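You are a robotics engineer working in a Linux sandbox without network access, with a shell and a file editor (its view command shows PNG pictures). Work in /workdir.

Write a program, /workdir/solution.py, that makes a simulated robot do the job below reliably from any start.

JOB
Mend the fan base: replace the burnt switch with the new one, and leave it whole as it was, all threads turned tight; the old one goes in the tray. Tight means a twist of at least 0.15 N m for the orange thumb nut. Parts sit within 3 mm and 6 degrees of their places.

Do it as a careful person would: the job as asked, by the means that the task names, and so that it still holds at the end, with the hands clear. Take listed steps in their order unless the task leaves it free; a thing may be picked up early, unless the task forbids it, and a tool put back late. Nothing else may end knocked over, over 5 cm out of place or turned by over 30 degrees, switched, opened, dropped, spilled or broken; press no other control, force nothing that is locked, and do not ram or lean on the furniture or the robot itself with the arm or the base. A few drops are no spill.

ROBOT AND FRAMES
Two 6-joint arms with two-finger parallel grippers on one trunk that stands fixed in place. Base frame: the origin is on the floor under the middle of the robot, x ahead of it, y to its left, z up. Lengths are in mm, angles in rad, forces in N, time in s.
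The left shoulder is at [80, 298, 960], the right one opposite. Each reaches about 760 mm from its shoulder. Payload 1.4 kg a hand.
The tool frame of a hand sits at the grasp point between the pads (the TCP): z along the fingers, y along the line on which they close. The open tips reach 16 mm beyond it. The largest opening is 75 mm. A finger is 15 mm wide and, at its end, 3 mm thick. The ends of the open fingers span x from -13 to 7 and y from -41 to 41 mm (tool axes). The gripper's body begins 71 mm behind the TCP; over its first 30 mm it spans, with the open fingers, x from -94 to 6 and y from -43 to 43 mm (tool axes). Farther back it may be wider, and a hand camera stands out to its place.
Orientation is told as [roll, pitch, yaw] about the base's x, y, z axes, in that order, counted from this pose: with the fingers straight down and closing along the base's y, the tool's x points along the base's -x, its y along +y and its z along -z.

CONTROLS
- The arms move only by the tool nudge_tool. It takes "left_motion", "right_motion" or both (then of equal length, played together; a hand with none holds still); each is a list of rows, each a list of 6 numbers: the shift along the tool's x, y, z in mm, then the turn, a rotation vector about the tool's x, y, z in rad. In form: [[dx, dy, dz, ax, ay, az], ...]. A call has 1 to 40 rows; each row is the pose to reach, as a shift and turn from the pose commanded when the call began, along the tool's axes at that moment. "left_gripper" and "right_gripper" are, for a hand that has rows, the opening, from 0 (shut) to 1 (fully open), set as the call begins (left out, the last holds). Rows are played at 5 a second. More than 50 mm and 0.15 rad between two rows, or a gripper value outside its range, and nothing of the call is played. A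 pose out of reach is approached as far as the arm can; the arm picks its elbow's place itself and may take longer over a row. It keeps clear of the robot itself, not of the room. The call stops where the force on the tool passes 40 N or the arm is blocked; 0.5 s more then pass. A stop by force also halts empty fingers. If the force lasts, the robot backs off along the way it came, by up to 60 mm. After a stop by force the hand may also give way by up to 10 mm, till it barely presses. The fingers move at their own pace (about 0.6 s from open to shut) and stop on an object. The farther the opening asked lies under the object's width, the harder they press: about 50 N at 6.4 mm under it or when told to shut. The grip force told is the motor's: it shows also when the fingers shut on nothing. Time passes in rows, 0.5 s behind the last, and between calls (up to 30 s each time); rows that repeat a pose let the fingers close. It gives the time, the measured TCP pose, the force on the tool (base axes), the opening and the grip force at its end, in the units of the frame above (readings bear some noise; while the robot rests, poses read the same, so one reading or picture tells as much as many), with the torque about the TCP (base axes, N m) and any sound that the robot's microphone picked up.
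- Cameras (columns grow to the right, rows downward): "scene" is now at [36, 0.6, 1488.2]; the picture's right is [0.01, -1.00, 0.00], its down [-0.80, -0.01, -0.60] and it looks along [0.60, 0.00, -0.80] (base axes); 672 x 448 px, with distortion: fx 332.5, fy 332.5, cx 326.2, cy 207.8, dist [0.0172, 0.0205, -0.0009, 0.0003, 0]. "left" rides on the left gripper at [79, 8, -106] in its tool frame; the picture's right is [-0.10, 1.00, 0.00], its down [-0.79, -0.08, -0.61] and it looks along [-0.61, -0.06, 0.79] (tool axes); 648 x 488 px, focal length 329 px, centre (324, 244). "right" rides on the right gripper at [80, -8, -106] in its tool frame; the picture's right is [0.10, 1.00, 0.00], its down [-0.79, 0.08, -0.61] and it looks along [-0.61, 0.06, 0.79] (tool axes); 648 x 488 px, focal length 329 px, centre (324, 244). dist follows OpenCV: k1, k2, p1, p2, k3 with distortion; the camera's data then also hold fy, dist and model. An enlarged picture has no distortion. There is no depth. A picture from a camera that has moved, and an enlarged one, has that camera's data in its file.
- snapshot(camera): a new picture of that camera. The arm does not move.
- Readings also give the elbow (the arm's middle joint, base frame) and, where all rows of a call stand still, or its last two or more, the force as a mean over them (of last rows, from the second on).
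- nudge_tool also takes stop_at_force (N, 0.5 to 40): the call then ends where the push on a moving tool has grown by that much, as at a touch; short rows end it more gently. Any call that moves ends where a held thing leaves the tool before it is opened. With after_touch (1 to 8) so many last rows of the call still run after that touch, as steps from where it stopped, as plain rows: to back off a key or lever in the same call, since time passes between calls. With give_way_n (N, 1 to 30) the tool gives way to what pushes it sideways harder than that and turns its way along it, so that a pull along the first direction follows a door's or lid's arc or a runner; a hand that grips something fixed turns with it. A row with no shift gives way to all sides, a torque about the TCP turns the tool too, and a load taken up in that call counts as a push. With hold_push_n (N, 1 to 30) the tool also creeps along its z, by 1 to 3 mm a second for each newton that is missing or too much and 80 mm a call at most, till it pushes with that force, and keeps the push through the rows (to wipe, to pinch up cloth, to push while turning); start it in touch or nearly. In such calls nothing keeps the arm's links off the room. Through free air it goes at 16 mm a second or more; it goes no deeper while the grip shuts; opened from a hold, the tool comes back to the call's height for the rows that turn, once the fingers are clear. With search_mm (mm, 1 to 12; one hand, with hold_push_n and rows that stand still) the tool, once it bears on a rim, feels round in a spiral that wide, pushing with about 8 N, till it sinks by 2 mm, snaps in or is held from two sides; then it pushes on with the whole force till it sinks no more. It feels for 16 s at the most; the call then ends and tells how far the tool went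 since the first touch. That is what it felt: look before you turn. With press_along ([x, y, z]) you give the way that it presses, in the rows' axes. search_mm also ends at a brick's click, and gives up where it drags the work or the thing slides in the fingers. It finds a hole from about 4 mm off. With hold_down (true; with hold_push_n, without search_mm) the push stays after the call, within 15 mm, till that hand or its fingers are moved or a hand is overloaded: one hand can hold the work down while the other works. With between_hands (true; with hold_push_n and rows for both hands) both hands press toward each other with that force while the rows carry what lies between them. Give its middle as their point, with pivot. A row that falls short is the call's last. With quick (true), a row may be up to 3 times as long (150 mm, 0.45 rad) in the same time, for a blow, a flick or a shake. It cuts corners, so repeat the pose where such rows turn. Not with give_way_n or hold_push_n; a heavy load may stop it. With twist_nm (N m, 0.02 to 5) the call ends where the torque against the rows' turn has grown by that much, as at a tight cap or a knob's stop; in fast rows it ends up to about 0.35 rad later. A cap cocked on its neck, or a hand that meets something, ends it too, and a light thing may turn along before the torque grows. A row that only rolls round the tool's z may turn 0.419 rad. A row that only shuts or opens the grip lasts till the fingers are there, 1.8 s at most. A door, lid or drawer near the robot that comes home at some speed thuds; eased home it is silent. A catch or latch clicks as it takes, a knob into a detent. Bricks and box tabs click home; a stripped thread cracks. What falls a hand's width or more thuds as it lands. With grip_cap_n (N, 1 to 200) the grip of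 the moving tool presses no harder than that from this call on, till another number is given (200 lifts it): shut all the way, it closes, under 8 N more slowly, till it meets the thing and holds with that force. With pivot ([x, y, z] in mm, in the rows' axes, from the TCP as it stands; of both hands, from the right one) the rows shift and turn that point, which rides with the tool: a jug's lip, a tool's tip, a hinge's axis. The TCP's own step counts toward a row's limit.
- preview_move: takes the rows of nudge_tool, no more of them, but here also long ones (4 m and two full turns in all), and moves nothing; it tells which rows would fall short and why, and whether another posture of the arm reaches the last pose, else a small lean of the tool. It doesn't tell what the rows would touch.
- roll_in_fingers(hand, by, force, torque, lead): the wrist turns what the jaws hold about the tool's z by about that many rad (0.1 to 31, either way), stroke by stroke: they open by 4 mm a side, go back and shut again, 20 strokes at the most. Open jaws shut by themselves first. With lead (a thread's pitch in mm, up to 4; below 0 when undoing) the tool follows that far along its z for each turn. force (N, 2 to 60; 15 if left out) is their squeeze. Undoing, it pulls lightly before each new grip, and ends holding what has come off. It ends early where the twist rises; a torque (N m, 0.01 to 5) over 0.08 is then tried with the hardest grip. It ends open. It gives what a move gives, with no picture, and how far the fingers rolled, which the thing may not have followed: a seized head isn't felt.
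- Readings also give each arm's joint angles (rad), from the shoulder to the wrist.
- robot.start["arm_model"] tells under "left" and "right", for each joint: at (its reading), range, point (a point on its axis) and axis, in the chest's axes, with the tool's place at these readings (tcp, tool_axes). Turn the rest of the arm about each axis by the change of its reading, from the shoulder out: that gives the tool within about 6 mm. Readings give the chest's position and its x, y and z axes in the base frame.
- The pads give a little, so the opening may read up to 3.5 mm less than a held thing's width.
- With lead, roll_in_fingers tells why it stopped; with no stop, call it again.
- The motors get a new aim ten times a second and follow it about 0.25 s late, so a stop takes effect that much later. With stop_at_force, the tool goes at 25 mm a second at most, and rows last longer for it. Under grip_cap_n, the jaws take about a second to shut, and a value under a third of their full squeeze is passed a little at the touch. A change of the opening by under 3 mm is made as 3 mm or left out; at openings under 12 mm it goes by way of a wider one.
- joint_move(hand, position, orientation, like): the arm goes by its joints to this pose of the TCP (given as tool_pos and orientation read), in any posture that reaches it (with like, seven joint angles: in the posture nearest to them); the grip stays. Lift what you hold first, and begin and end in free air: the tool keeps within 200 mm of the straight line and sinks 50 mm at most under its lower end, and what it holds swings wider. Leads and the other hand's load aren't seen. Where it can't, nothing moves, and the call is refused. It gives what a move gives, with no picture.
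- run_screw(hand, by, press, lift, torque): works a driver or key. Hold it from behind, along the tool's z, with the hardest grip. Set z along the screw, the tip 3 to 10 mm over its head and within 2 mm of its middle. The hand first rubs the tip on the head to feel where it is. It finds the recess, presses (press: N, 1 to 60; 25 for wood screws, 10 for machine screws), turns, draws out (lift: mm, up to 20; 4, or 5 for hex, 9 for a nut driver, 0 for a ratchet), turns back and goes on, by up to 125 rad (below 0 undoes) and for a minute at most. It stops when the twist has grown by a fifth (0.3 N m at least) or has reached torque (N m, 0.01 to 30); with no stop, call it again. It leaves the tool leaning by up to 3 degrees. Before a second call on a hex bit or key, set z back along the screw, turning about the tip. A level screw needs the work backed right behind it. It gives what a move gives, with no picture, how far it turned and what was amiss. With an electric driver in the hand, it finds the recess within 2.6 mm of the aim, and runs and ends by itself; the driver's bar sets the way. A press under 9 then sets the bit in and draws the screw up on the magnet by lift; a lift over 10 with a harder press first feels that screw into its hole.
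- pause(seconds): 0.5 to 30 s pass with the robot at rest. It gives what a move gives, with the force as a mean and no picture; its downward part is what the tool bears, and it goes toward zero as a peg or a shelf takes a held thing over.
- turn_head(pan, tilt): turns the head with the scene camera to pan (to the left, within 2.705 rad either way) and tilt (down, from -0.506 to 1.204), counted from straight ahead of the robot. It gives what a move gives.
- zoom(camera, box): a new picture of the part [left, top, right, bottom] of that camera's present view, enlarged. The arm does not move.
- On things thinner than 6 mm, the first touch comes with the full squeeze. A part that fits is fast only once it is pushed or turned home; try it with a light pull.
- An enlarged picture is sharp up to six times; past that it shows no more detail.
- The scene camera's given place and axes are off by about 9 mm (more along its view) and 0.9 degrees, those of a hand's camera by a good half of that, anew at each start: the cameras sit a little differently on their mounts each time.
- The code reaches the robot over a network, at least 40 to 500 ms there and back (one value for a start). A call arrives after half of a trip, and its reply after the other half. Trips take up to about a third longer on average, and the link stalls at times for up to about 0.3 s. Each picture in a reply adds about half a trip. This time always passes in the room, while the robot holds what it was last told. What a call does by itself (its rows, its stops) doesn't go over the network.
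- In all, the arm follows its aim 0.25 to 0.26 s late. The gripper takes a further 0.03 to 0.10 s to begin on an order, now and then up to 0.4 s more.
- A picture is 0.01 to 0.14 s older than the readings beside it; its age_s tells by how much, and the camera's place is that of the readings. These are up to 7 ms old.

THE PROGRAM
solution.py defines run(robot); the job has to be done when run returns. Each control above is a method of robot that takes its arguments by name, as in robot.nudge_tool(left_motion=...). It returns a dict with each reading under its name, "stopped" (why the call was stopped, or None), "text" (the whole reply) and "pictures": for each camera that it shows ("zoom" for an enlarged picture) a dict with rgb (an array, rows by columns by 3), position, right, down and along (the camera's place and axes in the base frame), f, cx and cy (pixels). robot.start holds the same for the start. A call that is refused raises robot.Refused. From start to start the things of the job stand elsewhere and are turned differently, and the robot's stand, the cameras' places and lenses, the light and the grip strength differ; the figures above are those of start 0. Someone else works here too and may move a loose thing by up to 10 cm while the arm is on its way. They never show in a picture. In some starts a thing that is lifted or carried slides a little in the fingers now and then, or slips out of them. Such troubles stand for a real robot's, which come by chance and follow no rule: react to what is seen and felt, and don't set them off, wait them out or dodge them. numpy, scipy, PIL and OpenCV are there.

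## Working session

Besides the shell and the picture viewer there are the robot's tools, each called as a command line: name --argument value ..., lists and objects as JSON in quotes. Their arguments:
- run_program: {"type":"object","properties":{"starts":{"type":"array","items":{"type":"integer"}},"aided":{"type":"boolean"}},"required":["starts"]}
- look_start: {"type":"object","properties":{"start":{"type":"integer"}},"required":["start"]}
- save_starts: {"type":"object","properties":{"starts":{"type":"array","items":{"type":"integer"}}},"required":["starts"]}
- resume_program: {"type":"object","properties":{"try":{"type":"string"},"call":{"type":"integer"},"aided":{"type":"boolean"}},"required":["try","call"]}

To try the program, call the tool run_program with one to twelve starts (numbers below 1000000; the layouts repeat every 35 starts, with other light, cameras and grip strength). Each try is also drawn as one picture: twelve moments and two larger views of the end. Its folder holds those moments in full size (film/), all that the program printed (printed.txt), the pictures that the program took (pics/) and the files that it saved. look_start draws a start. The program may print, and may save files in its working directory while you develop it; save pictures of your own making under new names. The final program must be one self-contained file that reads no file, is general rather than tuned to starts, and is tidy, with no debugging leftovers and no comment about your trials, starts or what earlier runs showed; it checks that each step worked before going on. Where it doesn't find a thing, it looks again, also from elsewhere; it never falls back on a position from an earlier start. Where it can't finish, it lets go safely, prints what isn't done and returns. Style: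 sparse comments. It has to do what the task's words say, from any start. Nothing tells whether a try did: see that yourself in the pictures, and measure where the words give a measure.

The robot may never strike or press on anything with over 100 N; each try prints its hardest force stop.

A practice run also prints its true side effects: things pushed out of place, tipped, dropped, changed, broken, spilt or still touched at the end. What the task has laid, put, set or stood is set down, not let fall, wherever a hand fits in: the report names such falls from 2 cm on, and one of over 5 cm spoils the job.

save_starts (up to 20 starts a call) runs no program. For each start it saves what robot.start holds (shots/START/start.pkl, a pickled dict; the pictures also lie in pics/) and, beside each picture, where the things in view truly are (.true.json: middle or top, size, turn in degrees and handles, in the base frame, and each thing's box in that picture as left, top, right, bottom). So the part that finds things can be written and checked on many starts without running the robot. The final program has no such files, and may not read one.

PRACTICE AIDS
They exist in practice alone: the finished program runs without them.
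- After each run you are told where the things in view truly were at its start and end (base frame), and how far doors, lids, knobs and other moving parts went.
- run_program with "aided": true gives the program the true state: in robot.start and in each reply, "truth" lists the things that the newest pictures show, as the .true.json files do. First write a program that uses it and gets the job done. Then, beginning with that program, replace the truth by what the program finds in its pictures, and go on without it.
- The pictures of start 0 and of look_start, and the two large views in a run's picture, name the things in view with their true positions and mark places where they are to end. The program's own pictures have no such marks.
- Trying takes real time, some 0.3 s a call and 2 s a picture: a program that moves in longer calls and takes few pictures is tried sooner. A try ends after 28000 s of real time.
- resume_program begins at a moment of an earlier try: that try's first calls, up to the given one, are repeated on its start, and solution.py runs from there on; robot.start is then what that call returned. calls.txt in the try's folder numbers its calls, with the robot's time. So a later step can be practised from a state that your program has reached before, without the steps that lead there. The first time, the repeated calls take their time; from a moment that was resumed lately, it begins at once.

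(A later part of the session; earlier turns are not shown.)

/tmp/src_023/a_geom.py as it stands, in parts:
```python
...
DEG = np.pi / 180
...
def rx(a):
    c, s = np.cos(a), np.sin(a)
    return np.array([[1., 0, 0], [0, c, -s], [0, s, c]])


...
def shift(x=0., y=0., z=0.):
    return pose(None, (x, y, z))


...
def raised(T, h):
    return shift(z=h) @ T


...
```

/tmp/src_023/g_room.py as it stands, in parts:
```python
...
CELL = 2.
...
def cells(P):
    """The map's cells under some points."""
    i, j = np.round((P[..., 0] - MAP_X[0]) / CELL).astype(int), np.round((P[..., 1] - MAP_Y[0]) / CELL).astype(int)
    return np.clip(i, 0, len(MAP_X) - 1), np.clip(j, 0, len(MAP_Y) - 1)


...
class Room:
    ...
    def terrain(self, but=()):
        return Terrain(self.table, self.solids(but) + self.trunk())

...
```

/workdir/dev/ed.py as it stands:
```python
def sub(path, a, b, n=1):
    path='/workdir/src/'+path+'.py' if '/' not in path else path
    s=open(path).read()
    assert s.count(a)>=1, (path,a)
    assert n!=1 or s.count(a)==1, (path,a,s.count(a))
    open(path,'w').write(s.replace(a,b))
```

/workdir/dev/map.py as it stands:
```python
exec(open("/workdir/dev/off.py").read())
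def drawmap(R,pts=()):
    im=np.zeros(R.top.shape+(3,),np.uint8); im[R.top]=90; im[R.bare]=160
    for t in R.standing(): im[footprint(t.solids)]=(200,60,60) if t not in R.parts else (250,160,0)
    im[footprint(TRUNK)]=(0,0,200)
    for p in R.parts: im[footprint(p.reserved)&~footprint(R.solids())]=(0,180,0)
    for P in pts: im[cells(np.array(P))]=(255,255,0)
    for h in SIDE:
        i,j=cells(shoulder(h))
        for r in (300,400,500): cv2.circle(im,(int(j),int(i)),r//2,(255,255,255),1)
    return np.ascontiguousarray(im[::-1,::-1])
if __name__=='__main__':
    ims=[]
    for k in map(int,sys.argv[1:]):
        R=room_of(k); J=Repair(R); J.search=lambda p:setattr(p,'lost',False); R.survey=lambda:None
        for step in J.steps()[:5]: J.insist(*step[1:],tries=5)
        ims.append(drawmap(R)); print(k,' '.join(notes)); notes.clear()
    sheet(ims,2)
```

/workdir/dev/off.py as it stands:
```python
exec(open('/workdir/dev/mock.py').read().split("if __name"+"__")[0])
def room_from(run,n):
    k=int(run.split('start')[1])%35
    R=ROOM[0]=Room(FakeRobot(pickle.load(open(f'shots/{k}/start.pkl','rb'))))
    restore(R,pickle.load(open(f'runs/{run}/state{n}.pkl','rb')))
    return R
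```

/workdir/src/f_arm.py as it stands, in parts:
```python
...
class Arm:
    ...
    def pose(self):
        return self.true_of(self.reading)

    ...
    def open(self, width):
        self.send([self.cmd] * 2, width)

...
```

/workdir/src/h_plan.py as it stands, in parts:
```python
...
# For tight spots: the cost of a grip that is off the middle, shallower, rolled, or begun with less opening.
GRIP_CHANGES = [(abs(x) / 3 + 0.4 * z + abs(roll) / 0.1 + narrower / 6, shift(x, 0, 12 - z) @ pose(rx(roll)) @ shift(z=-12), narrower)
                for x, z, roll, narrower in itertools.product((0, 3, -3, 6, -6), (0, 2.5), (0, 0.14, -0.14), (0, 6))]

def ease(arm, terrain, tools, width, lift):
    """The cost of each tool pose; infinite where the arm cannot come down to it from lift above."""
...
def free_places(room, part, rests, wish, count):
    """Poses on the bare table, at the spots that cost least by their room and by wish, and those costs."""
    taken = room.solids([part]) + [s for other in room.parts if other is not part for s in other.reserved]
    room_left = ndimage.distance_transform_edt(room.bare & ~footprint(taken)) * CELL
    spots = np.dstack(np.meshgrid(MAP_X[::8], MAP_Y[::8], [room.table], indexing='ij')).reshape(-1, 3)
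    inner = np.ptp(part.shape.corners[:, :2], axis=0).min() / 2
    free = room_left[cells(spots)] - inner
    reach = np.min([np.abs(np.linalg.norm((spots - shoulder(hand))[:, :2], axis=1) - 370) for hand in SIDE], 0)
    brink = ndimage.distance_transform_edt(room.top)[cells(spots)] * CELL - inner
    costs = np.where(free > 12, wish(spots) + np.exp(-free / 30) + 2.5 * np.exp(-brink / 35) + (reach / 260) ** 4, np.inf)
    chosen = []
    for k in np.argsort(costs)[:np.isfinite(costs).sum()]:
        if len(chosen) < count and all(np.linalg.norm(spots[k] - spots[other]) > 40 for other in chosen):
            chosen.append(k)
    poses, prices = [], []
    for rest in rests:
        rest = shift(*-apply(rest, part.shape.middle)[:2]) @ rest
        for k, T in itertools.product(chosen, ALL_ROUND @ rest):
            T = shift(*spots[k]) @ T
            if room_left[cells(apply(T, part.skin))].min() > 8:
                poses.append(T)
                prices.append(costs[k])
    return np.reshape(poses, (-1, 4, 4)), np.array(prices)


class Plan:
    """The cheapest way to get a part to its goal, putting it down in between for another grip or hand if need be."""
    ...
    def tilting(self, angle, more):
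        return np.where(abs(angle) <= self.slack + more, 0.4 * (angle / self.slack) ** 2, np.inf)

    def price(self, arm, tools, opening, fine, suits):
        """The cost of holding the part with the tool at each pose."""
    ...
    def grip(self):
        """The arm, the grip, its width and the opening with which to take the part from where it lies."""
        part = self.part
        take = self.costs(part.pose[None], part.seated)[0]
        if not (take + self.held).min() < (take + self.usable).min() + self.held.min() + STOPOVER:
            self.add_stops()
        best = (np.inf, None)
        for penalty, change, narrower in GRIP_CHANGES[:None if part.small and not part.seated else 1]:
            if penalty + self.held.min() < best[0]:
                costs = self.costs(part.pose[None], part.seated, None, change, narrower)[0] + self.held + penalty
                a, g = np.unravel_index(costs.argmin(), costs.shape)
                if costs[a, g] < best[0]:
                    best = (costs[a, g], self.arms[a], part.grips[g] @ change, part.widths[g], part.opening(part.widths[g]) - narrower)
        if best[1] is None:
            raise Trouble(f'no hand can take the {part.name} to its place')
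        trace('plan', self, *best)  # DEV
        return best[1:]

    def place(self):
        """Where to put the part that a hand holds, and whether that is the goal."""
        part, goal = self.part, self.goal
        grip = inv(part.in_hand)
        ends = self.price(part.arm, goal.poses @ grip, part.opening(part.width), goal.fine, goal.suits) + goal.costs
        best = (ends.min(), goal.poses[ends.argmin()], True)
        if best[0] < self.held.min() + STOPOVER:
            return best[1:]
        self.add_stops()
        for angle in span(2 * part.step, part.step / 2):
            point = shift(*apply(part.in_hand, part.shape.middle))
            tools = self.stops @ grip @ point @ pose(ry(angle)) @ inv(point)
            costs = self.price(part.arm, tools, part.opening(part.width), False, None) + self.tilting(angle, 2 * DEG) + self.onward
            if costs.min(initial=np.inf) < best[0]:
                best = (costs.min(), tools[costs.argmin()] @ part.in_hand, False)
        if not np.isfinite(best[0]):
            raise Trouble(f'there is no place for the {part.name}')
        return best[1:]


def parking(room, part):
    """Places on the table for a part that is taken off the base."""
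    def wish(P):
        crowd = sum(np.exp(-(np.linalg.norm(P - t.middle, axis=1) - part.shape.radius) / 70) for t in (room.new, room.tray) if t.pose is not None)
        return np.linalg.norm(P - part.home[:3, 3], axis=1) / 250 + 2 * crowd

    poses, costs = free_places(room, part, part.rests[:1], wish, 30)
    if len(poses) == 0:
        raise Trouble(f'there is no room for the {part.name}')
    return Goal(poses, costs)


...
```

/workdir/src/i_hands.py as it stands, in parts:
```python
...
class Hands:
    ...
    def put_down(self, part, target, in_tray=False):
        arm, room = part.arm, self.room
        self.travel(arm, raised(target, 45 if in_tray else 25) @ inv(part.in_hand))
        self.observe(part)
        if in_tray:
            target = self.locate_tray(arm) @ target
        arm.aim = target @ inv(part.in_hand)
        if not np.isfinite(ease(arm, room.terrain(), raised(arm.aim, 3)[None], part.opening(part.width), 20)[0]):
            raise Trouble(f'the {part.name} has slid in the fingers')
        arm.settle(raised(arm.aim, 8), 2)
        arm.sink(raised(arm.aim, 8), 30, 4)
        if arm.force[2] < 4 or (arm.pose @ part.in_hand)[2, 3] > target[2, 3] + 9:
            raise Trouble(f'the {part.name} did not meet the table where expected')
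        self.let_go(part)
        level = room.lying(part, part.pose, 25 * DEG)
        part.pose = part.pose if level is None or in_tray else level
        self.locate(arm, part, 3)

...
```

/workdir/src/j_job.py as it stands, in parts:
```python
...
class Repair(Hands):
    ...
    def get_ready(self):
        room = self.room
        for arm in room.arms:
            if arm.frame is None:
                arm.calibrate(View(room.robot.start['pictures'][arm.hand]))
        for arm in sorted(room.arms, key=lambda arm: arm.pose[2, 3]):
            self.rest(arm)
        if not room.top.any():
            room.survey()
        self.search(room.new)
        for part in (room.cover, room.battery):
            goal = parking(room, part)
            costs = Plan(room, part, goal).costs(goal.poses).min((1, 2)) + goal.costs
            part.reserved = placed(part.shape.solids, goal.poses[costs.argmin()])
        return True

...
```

View /workdir/dev/a.png

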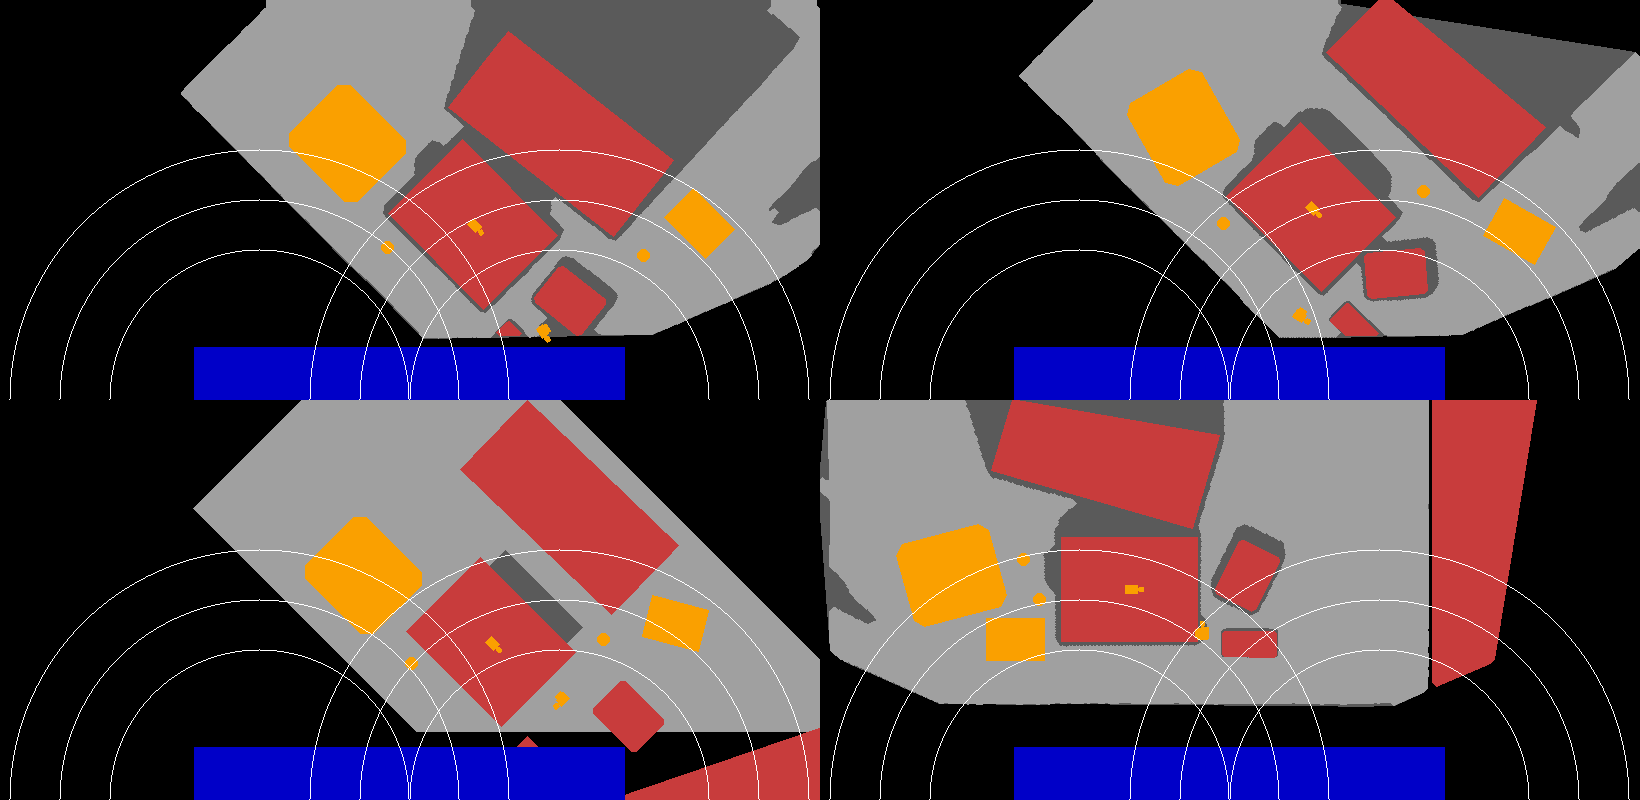

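```bash
cd /workdir && python - <<'E'
exec(open('/workdir/dev/ed.py').read())
# ---- planning
sub('h_plan',"""GRIP_CHANGES = [(abs(x) / 3 + 0.4 * z + abs(roll) / 0.1 + narrower / 6, shift(x, 0, 12 - z) @ pose(rx(roll)) @ shift(z=-12), narrower)
                for x, z, roll, narrower in itertools.product((0, 3, -3, 6, -6), (0, 2.5), (0, 0.14, -0.14), (0, 6))]""",
"""GRIP_CHANGES = [(abs(x) + 0.4 * z + abs(roll) / 0.1 + narrower / 6, x, shift(z=12 - z) @ pose(rx(roll)) @ shift(z=-12), narrower)
                for x, z, roll, narrower in itertools.product((0, 1, -1, 2, -2), (0, 2.5), (0, 0.14, -0.14), (0, 6))]""")
sub('h_plan',"""        for penalty, change, narrower in GRIP_CHANGES[:None if part.small and not part.seated else 1]:
            if penalty + self.held.min() < best[0]:
""","""        for penalty, aside, change, narrower in GRIP_CHANGES[:1 if part.seated else None]:
            if penalty + self.held.min() < best[0]:
                change = shift(aside * (3 if part.small else 15)) @ change
""")
sub('h_plan',"""    brink = ndimage.distance_transform_edt(room.top)[cells(spots)] * CELL - inner
    costs = np.where(free > 12, wish(spots) + np.exp(-free / 30) + 2.5 * np.exp(-brink / 35) + (reach / 260) ** 4, np.inf)
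""","""    brink = ndimage.distance_transform_edt(room.top)[cells(spots)] * CELL - min(inner, 30)
    costs = wish(spots) + np.exp(-free / 30) + 2.5 * np.exp(-brink / 35) + (reach / (220 if part.small else 110)) ** 2
    costs[free < 12] = np.inf
""")
sub('h_plan',"""        ends = self.price(part.arm, goal.poses @ grip, part.opening(part.width), goal.fine, goal.suits) + goal.costs
""","""        ends = self.leaving(goal.poses @ grip, goal.fine, goal.suits) + goal.costs
""")
sub('h_plan',"""            costs = self.price(part.arm, tools, part.opening(part.width), False, None) + self.tilting(angle, 2 * DEG) + self.onward
""","""            costs = self.leaving(tools) + self.tilting(angle, 2 * DEG) + self.onward
""")
sub('h_plan',"""    def place(self):
""","""    def leaving(self, tools, fine=False, suits=None):
        \"\"\"The cost of letting go at each tool pose; a part that has slid up in the fingers may end just short of the table.\"\"\"
        arm, opening = self.part.arm, self.part.opening(self.part.width)
        costs = self.price(arm, tools, opening, fine, suits)
        return costs if fine else np.minimum(costs, self.price(arm, raised(tools, 4), opening, fine, suits) + 1.5)

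    def place(self):
""")
sub('h_plan',"poses, costs = free_places(room, part, part.rests[:1], wish, 30)","poses, costs = free_places(room, part, part.rests[:1], wish, 40)")
sub('j_job',"""            goal = parking(room, part)
            costs = Plan(room, part, goal).costs(goal.poses).min((1, 2)) + goal.costs
""","""            goal = parking(room, part)
            plan = Plan(room, part, goal, room.parts)
            costs = (plan.costs(part.home[None], True) + plan.costs(goal.poses)).min((1, 2)) + goal.costs
""")
sub('i_hands',"ease(arm, room.terrain(), raised(arm.aim, 3)[None]","ease(arm, room.terrain(), raised(arm.aim, 6)[None]")
E
python dev/map.py 5 11 16 3 10 4
```

```text
Traceback (most recent call last):
  File "/workdir/src/j_job.py", line 16, in insist
    if step(*things):
       ~~~~^^^^^^^^^
  File "/workdir/src/j_job.py", line 49, in set_aside
    self.put_down(part, target)
    ~~~~~~~~~~~~~^^^^^^^^^^^^^^
  File "/workdir/src/i_hands.py", line 217, in put_down
    self.travel(arm, raised(target, 45 if in_tray else 25) @ inv(part.in_hand))
    ~~~~~~~~~~~^^^^^^^^^^^^^^^^^^^^^^^^^^^^^^^^^^^^^^^^^^^^^^^^^^^^^^^^^^^^^^^^
  File "/workdir/src/i_hands.py", line 23, in travel
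    path = route(arm, self.room.terrain(), goal, skin)
  File "/workdir/src/h_plan.py", line 65, in route
    raise Trouble(f'the {arm.hand} hand finds no free way')
Trouble: the right hand finds no free way

During handling of the above exception, another exception occurred:

Traceback (most recent call last):
  File "/workdir/dev/map.py", line 16, in <module>
    for step in J.steps()[:5]: J.insist(*step[1:],tries=5)
                               ~~~~~~~~^^^^^^^^^^^^^^^^^^^
  File "/workdir/src/j_job.py", line 18, in insist
    except (Trouble, self.room.robot.Refused) as trouble:
                     ^^^^^^^^^^^^^^^^^^^^^^^
AttributeError: 'FakeRobot' object has no attribute 'Refused'
```

View /workdir/dev/a.png

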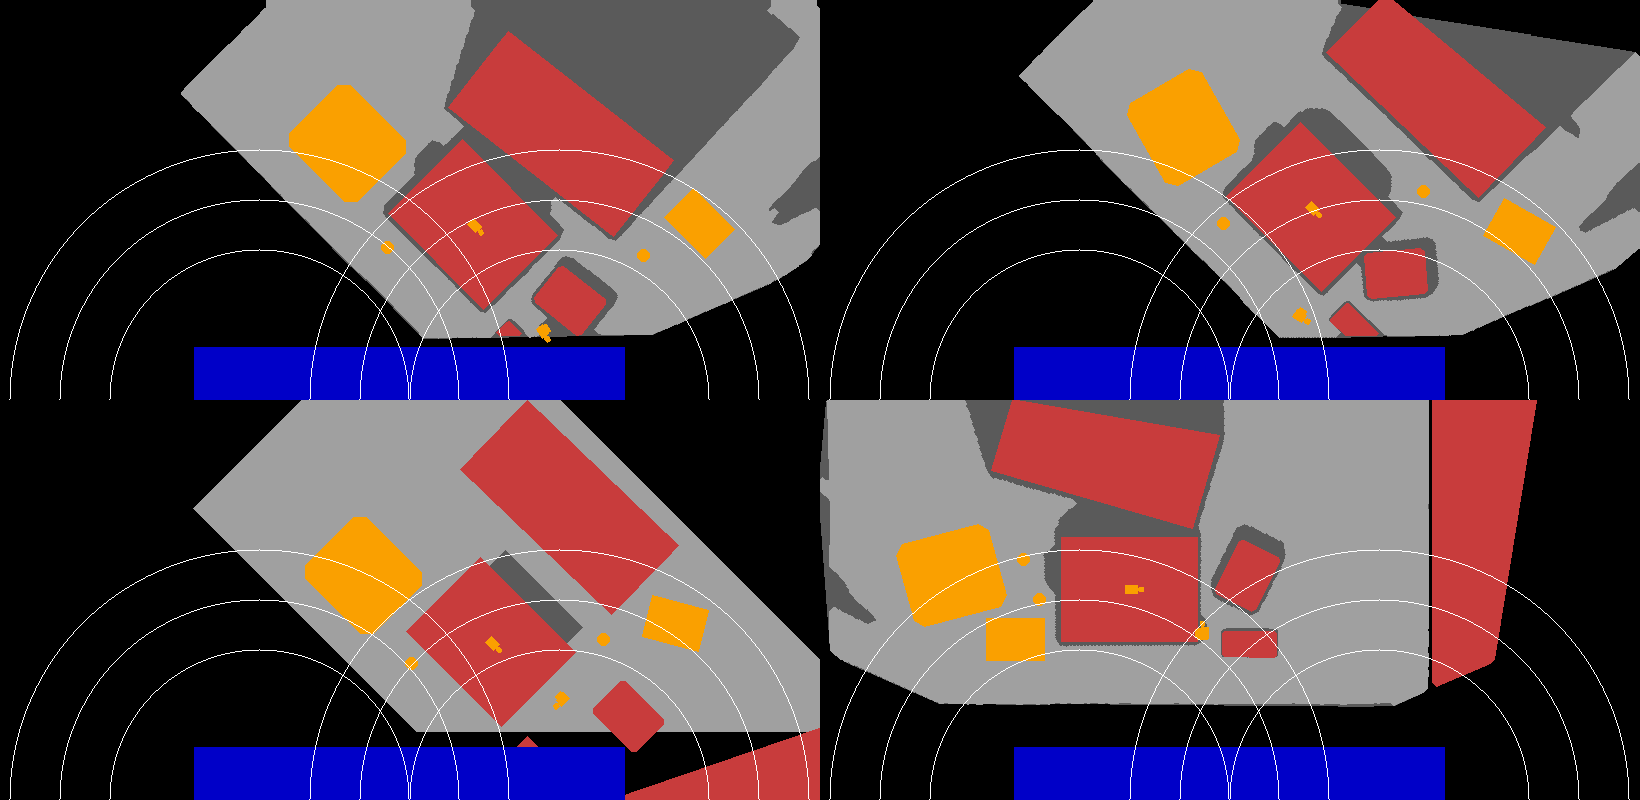

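```bash
cd /workdir && wc -l src/* && cat src/a_geom.py src/b_kin.py
```

```text
   233 src/a_geom.py
   123 src/b_kin.py
   258 src/c_vis.py
   124 src/d_body.py
   159 src/e_parts.py
   209 src/f_arm.py
   358 src/g_room.py
   265 src/h_plan.py
   251 src/i_hands.py
   287 src/j_job.py
  2267 total
"""Replaces the burnt switch of the fan base. Lengths in mm, angles in rad, poses as 4 x 4 matrices."""
import copy
import itertools

import cv2
import numpy as np
from scipy import ndimage
from scipy.spatial import ConvexHull
from scipy.spatial.transform import Rotation

UP = np.array([0., 0., 1.])
DEG = np.pi / 180


class Trouble(Exception):
    """A step did not work."""


# ---------------------------------------------------------------- geometry

def rot(v):
    return cv2.Rodrigues(np.array(v, float))[0]


def rotvec(R):
    return Rotation.from_matrix(R).as_rotvec()


def rz(a):
    c, s = np.cos(a), np.sin(a)
    return np.array([[c, -s, 0], [s, c, 0], [0, 0, 1.]])


def ry(a):
    c, s = np.cos(a), np.sin(a)
    return np.array([[c, 0, s], [0, 1., 0], [-s, 0, c]])


def rx(a):
    c, s = np.cos(a), np.sin(a)
    return np.array([[1., 0, 0], [0, c, -s], [0, s, c]])


def pose(R=None, p=(0, 0, 0)):
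    T = np.eye(4)
    if R is not None:
        T[:3, :3] = R
    T[:3, 3] = p
    return T


def shift(x=0., y=0., z=0.):
    return pose(None, (x, y, z))


def twist(x):
    return pose(rot(x[3:]), x[:3])


def twists(X):
    T = np.tile(np.eye(4), (len(X), 1, 1))
    T[:, :3, :3], T[:, :3, 3] = Rotation.from_rotvec(X[:, 3:]).as_matrix(), X[:, :3]
    return T


def untwist(T):
    return np.r_[T[:3, 3], rotvec(T[:3, :3])]


def inv(T):
    return pose(T[:3, :3].T, -T[:3, :3].T @ T[:3, 3])


def adjoint(T):
    R, p = T[:3, :3], T[:3, 3]
    return np.block([[R, np.cross(p, R.T).T], [np.zeros((3, 3)), R]])


def spread_about(frame, sigmas):
    """The covariance of a twist whose parts are independent in the given frame."""
    A = adjoint(frame) * sigmas
    return A @ A.T


def apply(T, P):
    return np.asarray(P, float) @ T[:3, :3].T + T[:3, 3]


def unit(v):
    return np.asarray(v, float) / np.linalg.norm(v)


def wrap(a):
    return (a + np.pi) % (2 * np.pi) - np.pi


def heading(T):
    return np.arctan2(T[1, 0] - T[0, 1], T[0, 0] + T[1, 1])


def tilt(T):
    return np.arccos(np.clip(T[2, 2], -1, 1))


def levelled(T):
    return pose(rz(heading(T)), T[:3, 3])


def turned(T, a):
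    """The pose turned about the vertical through its own origin."""
    return pose(rz(a) @ T[:3, :3], T[:3, 3])


def raised(T, h):
    return shift(z=h) @ T


def swing(a, b):
    """The least turn that takes direction a to direction b."""
    axis = np.cross(a, b)
    angle = np.arctan2(np.linalg.norm(axis), a @ b)
    return rot(unit(axis if np.linalg.norm(axis) > 1e-9 else np.cross(a, np.roll(a, 1))) * angle)


def gap(A, B):
    """How far apart two poses are, as a length and an angle."""
    return np.linalg.norm(A[:3, 3] - B[:3, 3]), np.linalg.norm(rotvec(A[:3, :3].T @ B[:3, :3]))


def blend(A, B, t):
    return pose(A[:3, :3] @ rot(rotvec(A[:3, :3].T @ B[:3, :3]) * t), A[:3, 3] + (B[:3, 3] - A[:3, 3]) * t)


def between(A, B, step=20., turn=0.1):
    d, a = gap(A, B)
    n = int(max(1, np.ceil(d / step), np.ceil(a / turn)))
    return [blend(A, B, i / n) for i in range(1, n + 1)]


def span(half, step):
    n = int(np.ceil(half / step - 1e-6))
    return np.arange(-n, n + 1) * step


def grid_moves(xs=(0,), ys=(0,), zs=(0,), turns=(0,)):
    g = np.array(np.meshgrid(xs, ys, zs, turns, indexing='ij'), float).reshape(4, -1)
    M = np.tile(np.eye(4), (g.shape[1], 1, 1))
    M[:, :3, 3] = g[:3].T
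    M[:, 0, 0] = M[:, 1, 1] = np.cos(g[3])
    M[:, 1, 0], M[:, 0, 1] = np.sin(g[3]), -np.sin(g[3])
    return M


def outline(hx, hy, z, cut=0., at=(0, 0)):
    """The corners of a level rectangle, anticlockwise, cut off if so asked."""
    pts = [(hx, hy - cut), (hx - cut, hy), (cut - hx, hy), (-hx, hy - cut)] if cut else [(hx, hy), (-hx, hy)]
    pts = np.r_[pts, np.negative(pts)] + at
    return np.c_[pts, np.full(len(pts), float(z))]


class Solid:
    """A convex body."""

    def __init__(self, corners, planes=None):
        self.corners = np.asarray(corners, float)
        self.planes = np.unique(ConvexHull(self.corners).equations.round(6), axis=0) if planes is None else planes
        self.middle = self.corners.mean(0)
        self.radius = np.linalg.norm(self.corners - self.middle, axis=1).max()

    def at(self, T):
        return Solid(apply(T, self.corners), self.planes @ inv(T))

    def distance(self, P):
        return (P @ self.planes[:, :3].T + self.planes[:, 3]).max(-1)

    def entry(self, eye, rays, slack=0.):
        """After how many of its lengths each ray meets the body; infinite if it misses."""
        a = self.planes[:, :3] @ eye + self.planes[:, 3] - slack
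        b = rays @ self.planes[:, :3].T
        t = -a / np.where(np.abs(b) < 1e-9, 1e-9, b)
        enter = np.where(b < 0, t, 0).max(-1)
        return np.where(enter < np.where(b >= 0, t, np.inf).min(-1), enter, np.inf)

    def hides(self, eye, P, slack=0.):
        return self.entry(eye, P - eye, slack) < 1

    def skin(self, step):
        """Points all over the surface."""
        pts = [self.corners]
        for a, b, c in self.corners[ConvexHull(self.corners).simplices]:
            n = int(np.ceil(max(np.linalg.norm(b - a), np.linalg.norm(c - a), np.linalg.norm(c - b)) / step))
            i, j = np.triu_indices(n + 1)
            pts.append(a + np.outer(i / n, b - a) + np.outer(1 - j / n, c - a))
        pts = np.concatenate(pts)
        return pts[np.unique(np.round(pts / (0.7 * step)), axis=0, return_index=True)[1]]


def block(hx, hy, z0, z1, at=(0, 0), cut=0.):
    return Solid(np.r_[outline(hx, hy, z0, cut, at), outline(hx, hy, z1, cut, at)])


def post(r, z0, z1, at=(0, 0)):
    return block(r, r, z0, z1, at, 0.586 * r)


def prism(r, z0, z1, at=(0, 0), bevel=0., n=16):
    a = np.arange(n) * 2 * np.pi / n
    rings = [(r, z0), (r, z1 - bevel), (r - bevel, z1)] if bevel else [(r, z0), (r, z1)]
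    return Solid(np.concatenate([np.c_[at[0] + s * np.cos(a), at[1] + s * np.sin(a), np.full(n, z)] for s, z in rings]))


def rod(a, b, r):
    return post(r, -r / 2, np.linalg.norm(b - a) + r / 2).at(pose(swing(UP, unit(b - a)), a))


def walls(outer, inner, depth):
    sides = [np.array([outer[i - 1], outer[i], inner[i - 1], inner[i]]) for i in range(len(outer))]
    return [Solid(np.r_[top, top - depth * UP]) for top in sides]


def placed(solids, T):
    return [s.at(T) for s in solids]


def clearance(P, solids, enough=30.):
    """The least distance from the points to the solids, up to enough."""
    best = enough
    middle = (P.min(0) + P.max(0)) / 2
    radius = np.linalg.norm(P.max(0) - middle)
    for s in solids:
        if s.distance(middle) < radius + best:
            best = min(best, s.distance(P).min())
    return best


# ---------------------------------------------------------------- the robot's build

SIDE = {'left': 1., 'right': -1.}
FINGERS_DOWN = np.diag([-1., 1., -1.])
# The elbow is kept bent: nearly straight, it does not follow well and spoils the force readings.
Q_LOW = np.array([-1.9, -1.47, 0.6, -1.47, 0.2, -2.])
Q_HIGH = np.array([1.9, 2., 2.9, 1.48, 2.94, 2.])
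Q_REST = np.array([-0.8, 0.05, 1.55, 1.35, np.pi / 2, 0.])
UPPER_ARM, FOREARM, FOREARM_ANGLE, WRIST = 264., np.hypot(245, 60), np.arctan2(60, 245), 74.
WRIST_TO_TCP = np.array([44., 0., 166.3])
TOLD_MOUNT = {'left': pose(rot([-0.4962, -0.5473, 1.6021]), [79.47, 7.77, -105.6]),
              'right': pose(rot([-0.5332, -0.4836, 1.4159]), [79.47, -7.77, -105.6])}


def shoulder(hand):
    return np.array([60., 300. * SIDE[hand], 960.])


def tool_axes(yaw, lean=0.):
    """Fingers down and turned by yaw, with their tips leaning ahead by lean."""
    return rz(yaw) @ ry(-lean) @ FINGERS_DOWN


def arm_points(hand, q):
    """The tool's pose, and the places of the elbow and the two wrist joints."""
    s = SIDE[hand]
    A = rz(-s * q[0])
    rise = np.pi / 2 - q[1]
    fore = rise - q[2] + FOREARM_ANGLE
    pitch = q[1] + q[2] + q[3] - np.pi / 2
    links = np.array([[20 + UPPER_ARM * np.cos(rise), 0, UPPER_ARM * np.sin(rise)],
                      [FOREARM * np.cos(fore), 0, FOREARM * np.sin(fore)],
                      [WRIST * np.cos(pitch), 0, -WRIST * np.sin(pitch)]])
    joints = shoulder(hand) + np.cumsum(links, 0) @ A.T
    R = A @ ry(pitch - np.pi / 2) @ rx(s * (q[4] - np.pi / 2)) @ rz(s * q[5]) @ FINGERS_DOWN
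    return pose(R, joints[2] + R @ WRIST_TO_TCP), joints


def forward(hand, q):
    return arm_points(hand, q)[0]


def solve_arm(hand, T, least_bend=0.):
    """The joint angles for one tool pose or many; out of reach, the elbow has its least bend."""
    s, R = SIDE[hand], T[..., :3, :3]
    w = T[..., :3, 3] - R @ WRIST_TO_TCP - shoulder(hand)
    azimuth = np.arctan2(w[..., 1], w[..., 0])
    c, n = np.cos(azimuth)[..., None], np.sin(azimuth)[..., None]
    ahead, aside, up = c * R[..., 0, :] + n * R[..., 1, :], c * R[..., 1, :] - n * R[..., 0, :], R[..., 2, :]
    pitch = np.arctan2(-up[..., 2], ahead[..., 2])
    x, z = np.hypot(w[..., 0], w[..., 1]) - 20. - WRIST * np.cos(pitch), w[..., 2] + WRIST * np.sin(pitch)
    bend = np.arccos(np.clip((x * x + z * z - UPPER_ARM ** 2 - FOREARM ** 2) / (2 * UPPER_ARM * FOREARM), -1, np.cos(least_bend)))
    lift = np.pi / 2 - np.arctan2(z, x) - np.arctan2(FOREARM * np.sin(bend), UPPER_ARM + FOREARM * np.cos(bend))
    elbow = bend + FOREARM_ANGLE
    hinge = -np.sin(pitch)[..., None] * ahead - np.cos(pitch)[..., None] * up
    return np.stack([-s * azimuth, lift, elbow, pitch - lift - elbow + np.pi / 2,
                     np.pi / 2 + s * np.arcsin(np.clip(aside[..., 2], -1, 1)), s * np.arctan2(hinge[..., 1], hinge[..., 0])], -1)


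def leaned(hand, T, angle):
    """One tool pose or many, turned about the TCP so that the tips lean farther from the shoulder."""
    out = (T[..., :3, 3] - T[..., :3, :3] @ WRIST_TO_TCP - shoulder(hand)) * [1, 1, 0]
    axis = np.cross(out, UP) / np.linalg.norm(out, axis=-1, keepdims=True)
    T = T.copy()
    T[..., :3, :3] = Rotation.from_rotvec(axis * angle).as_matrix() @ T[..., :3, :3]
    return T


def eased(hand, T):
    """The tool pose, with a little more lean where the elbow or the wrist's hinge is at its end."""
    for angle in np.arange(0, 8, 0.25) * DEG:
        q = solve_arm(hand, leaned(hand, T, angle))
        if q[2] > Q_LOW[2] and q[3] < Q_HIGH[3]:
            return leaned(hand, T, angle)
    return T


def jacobian(hand, q):
    """The tool's motion, in its own axes, for each joint's."""
    back = inv(forward(hand, q))
    return np.array([untwist(back @ forward(hand, q + 1e-4 * e)) / 1e-4 for e in np.eye(6)]).T


# z, the back edge's x, and the thickness
FINGER_PROFILE = [(16., -4.5, 3.), (-10., -30., 7.5), (-34., -55., 17.), (-49., -92., 25.), (-66., -94., 25.)]


def finger_piece(a, b, side):
    return Solid([(x, side * y, z) for z, back, thick in (a, b) for x in (back, 6.5) for y in (0, thick)])


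def finger_skin():
    z = np.r_[16:-10:-4, -10:-66:-6]
    heights, backs, thicknesses = np.transpose(FINGER_PROFILE[::-1])
    return np.concatenate([np.c_[x, y, z] for x in (np.interp(z, heights, backs), 6.5 + 0 * z)
                           for y in (np.interp(z, heights, thicknesses), 0 * z)])


FINGER = {side: [finger_piece(a, b, side) for a, b in zip(FINGER_PROFILE, FINGER_PROFILE[1:])] for side in (1, -1)}
FINGER_SKIN = finger_skin()
PALM = [block(50, 45, -101, -62, (-44, 0)), post(32, -170, -101, (-44, 0))]
PALM_SKIN = np.concatenate([s.skin(24) for s in PALM + [block(50, 8, -128, -112, (30, 0))]])
CAMERA_SKIN = block(15, 11, -17, 1).skin(16)


def hand_solids(width):
    return PALM + [s.at(shift(y=side * width / 2)) for side in (1, -1) for s in FINGER[side]]


def hand_skin(hand, width):
    finger = FINGER_SKIN + [0, width / 2, 0]
    return np.concatenate([finger, finger * [1, -1, 1], PALM_SKIN, apply(TOLD_MOUNT[hand], CAMERA_SKIN)])


def arm_solids(hand, T):
    elbow, hinge, wrist = arm_points(hand, solve_arm(hand, T))[1]
    return [rod(shoulder(hand), elbow, 55), rod(elbow, hinge, 50), rod(hinge, wrist, 45)] + placed(hand_solids(75), T)


SHELF = block(165, 430, 500, 850)
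TRUNK = [SHELF, post(50, 850, 1450)] + [post(58, 850, 990, shoulder(hand)[:2]) for hand in SIDE]
```

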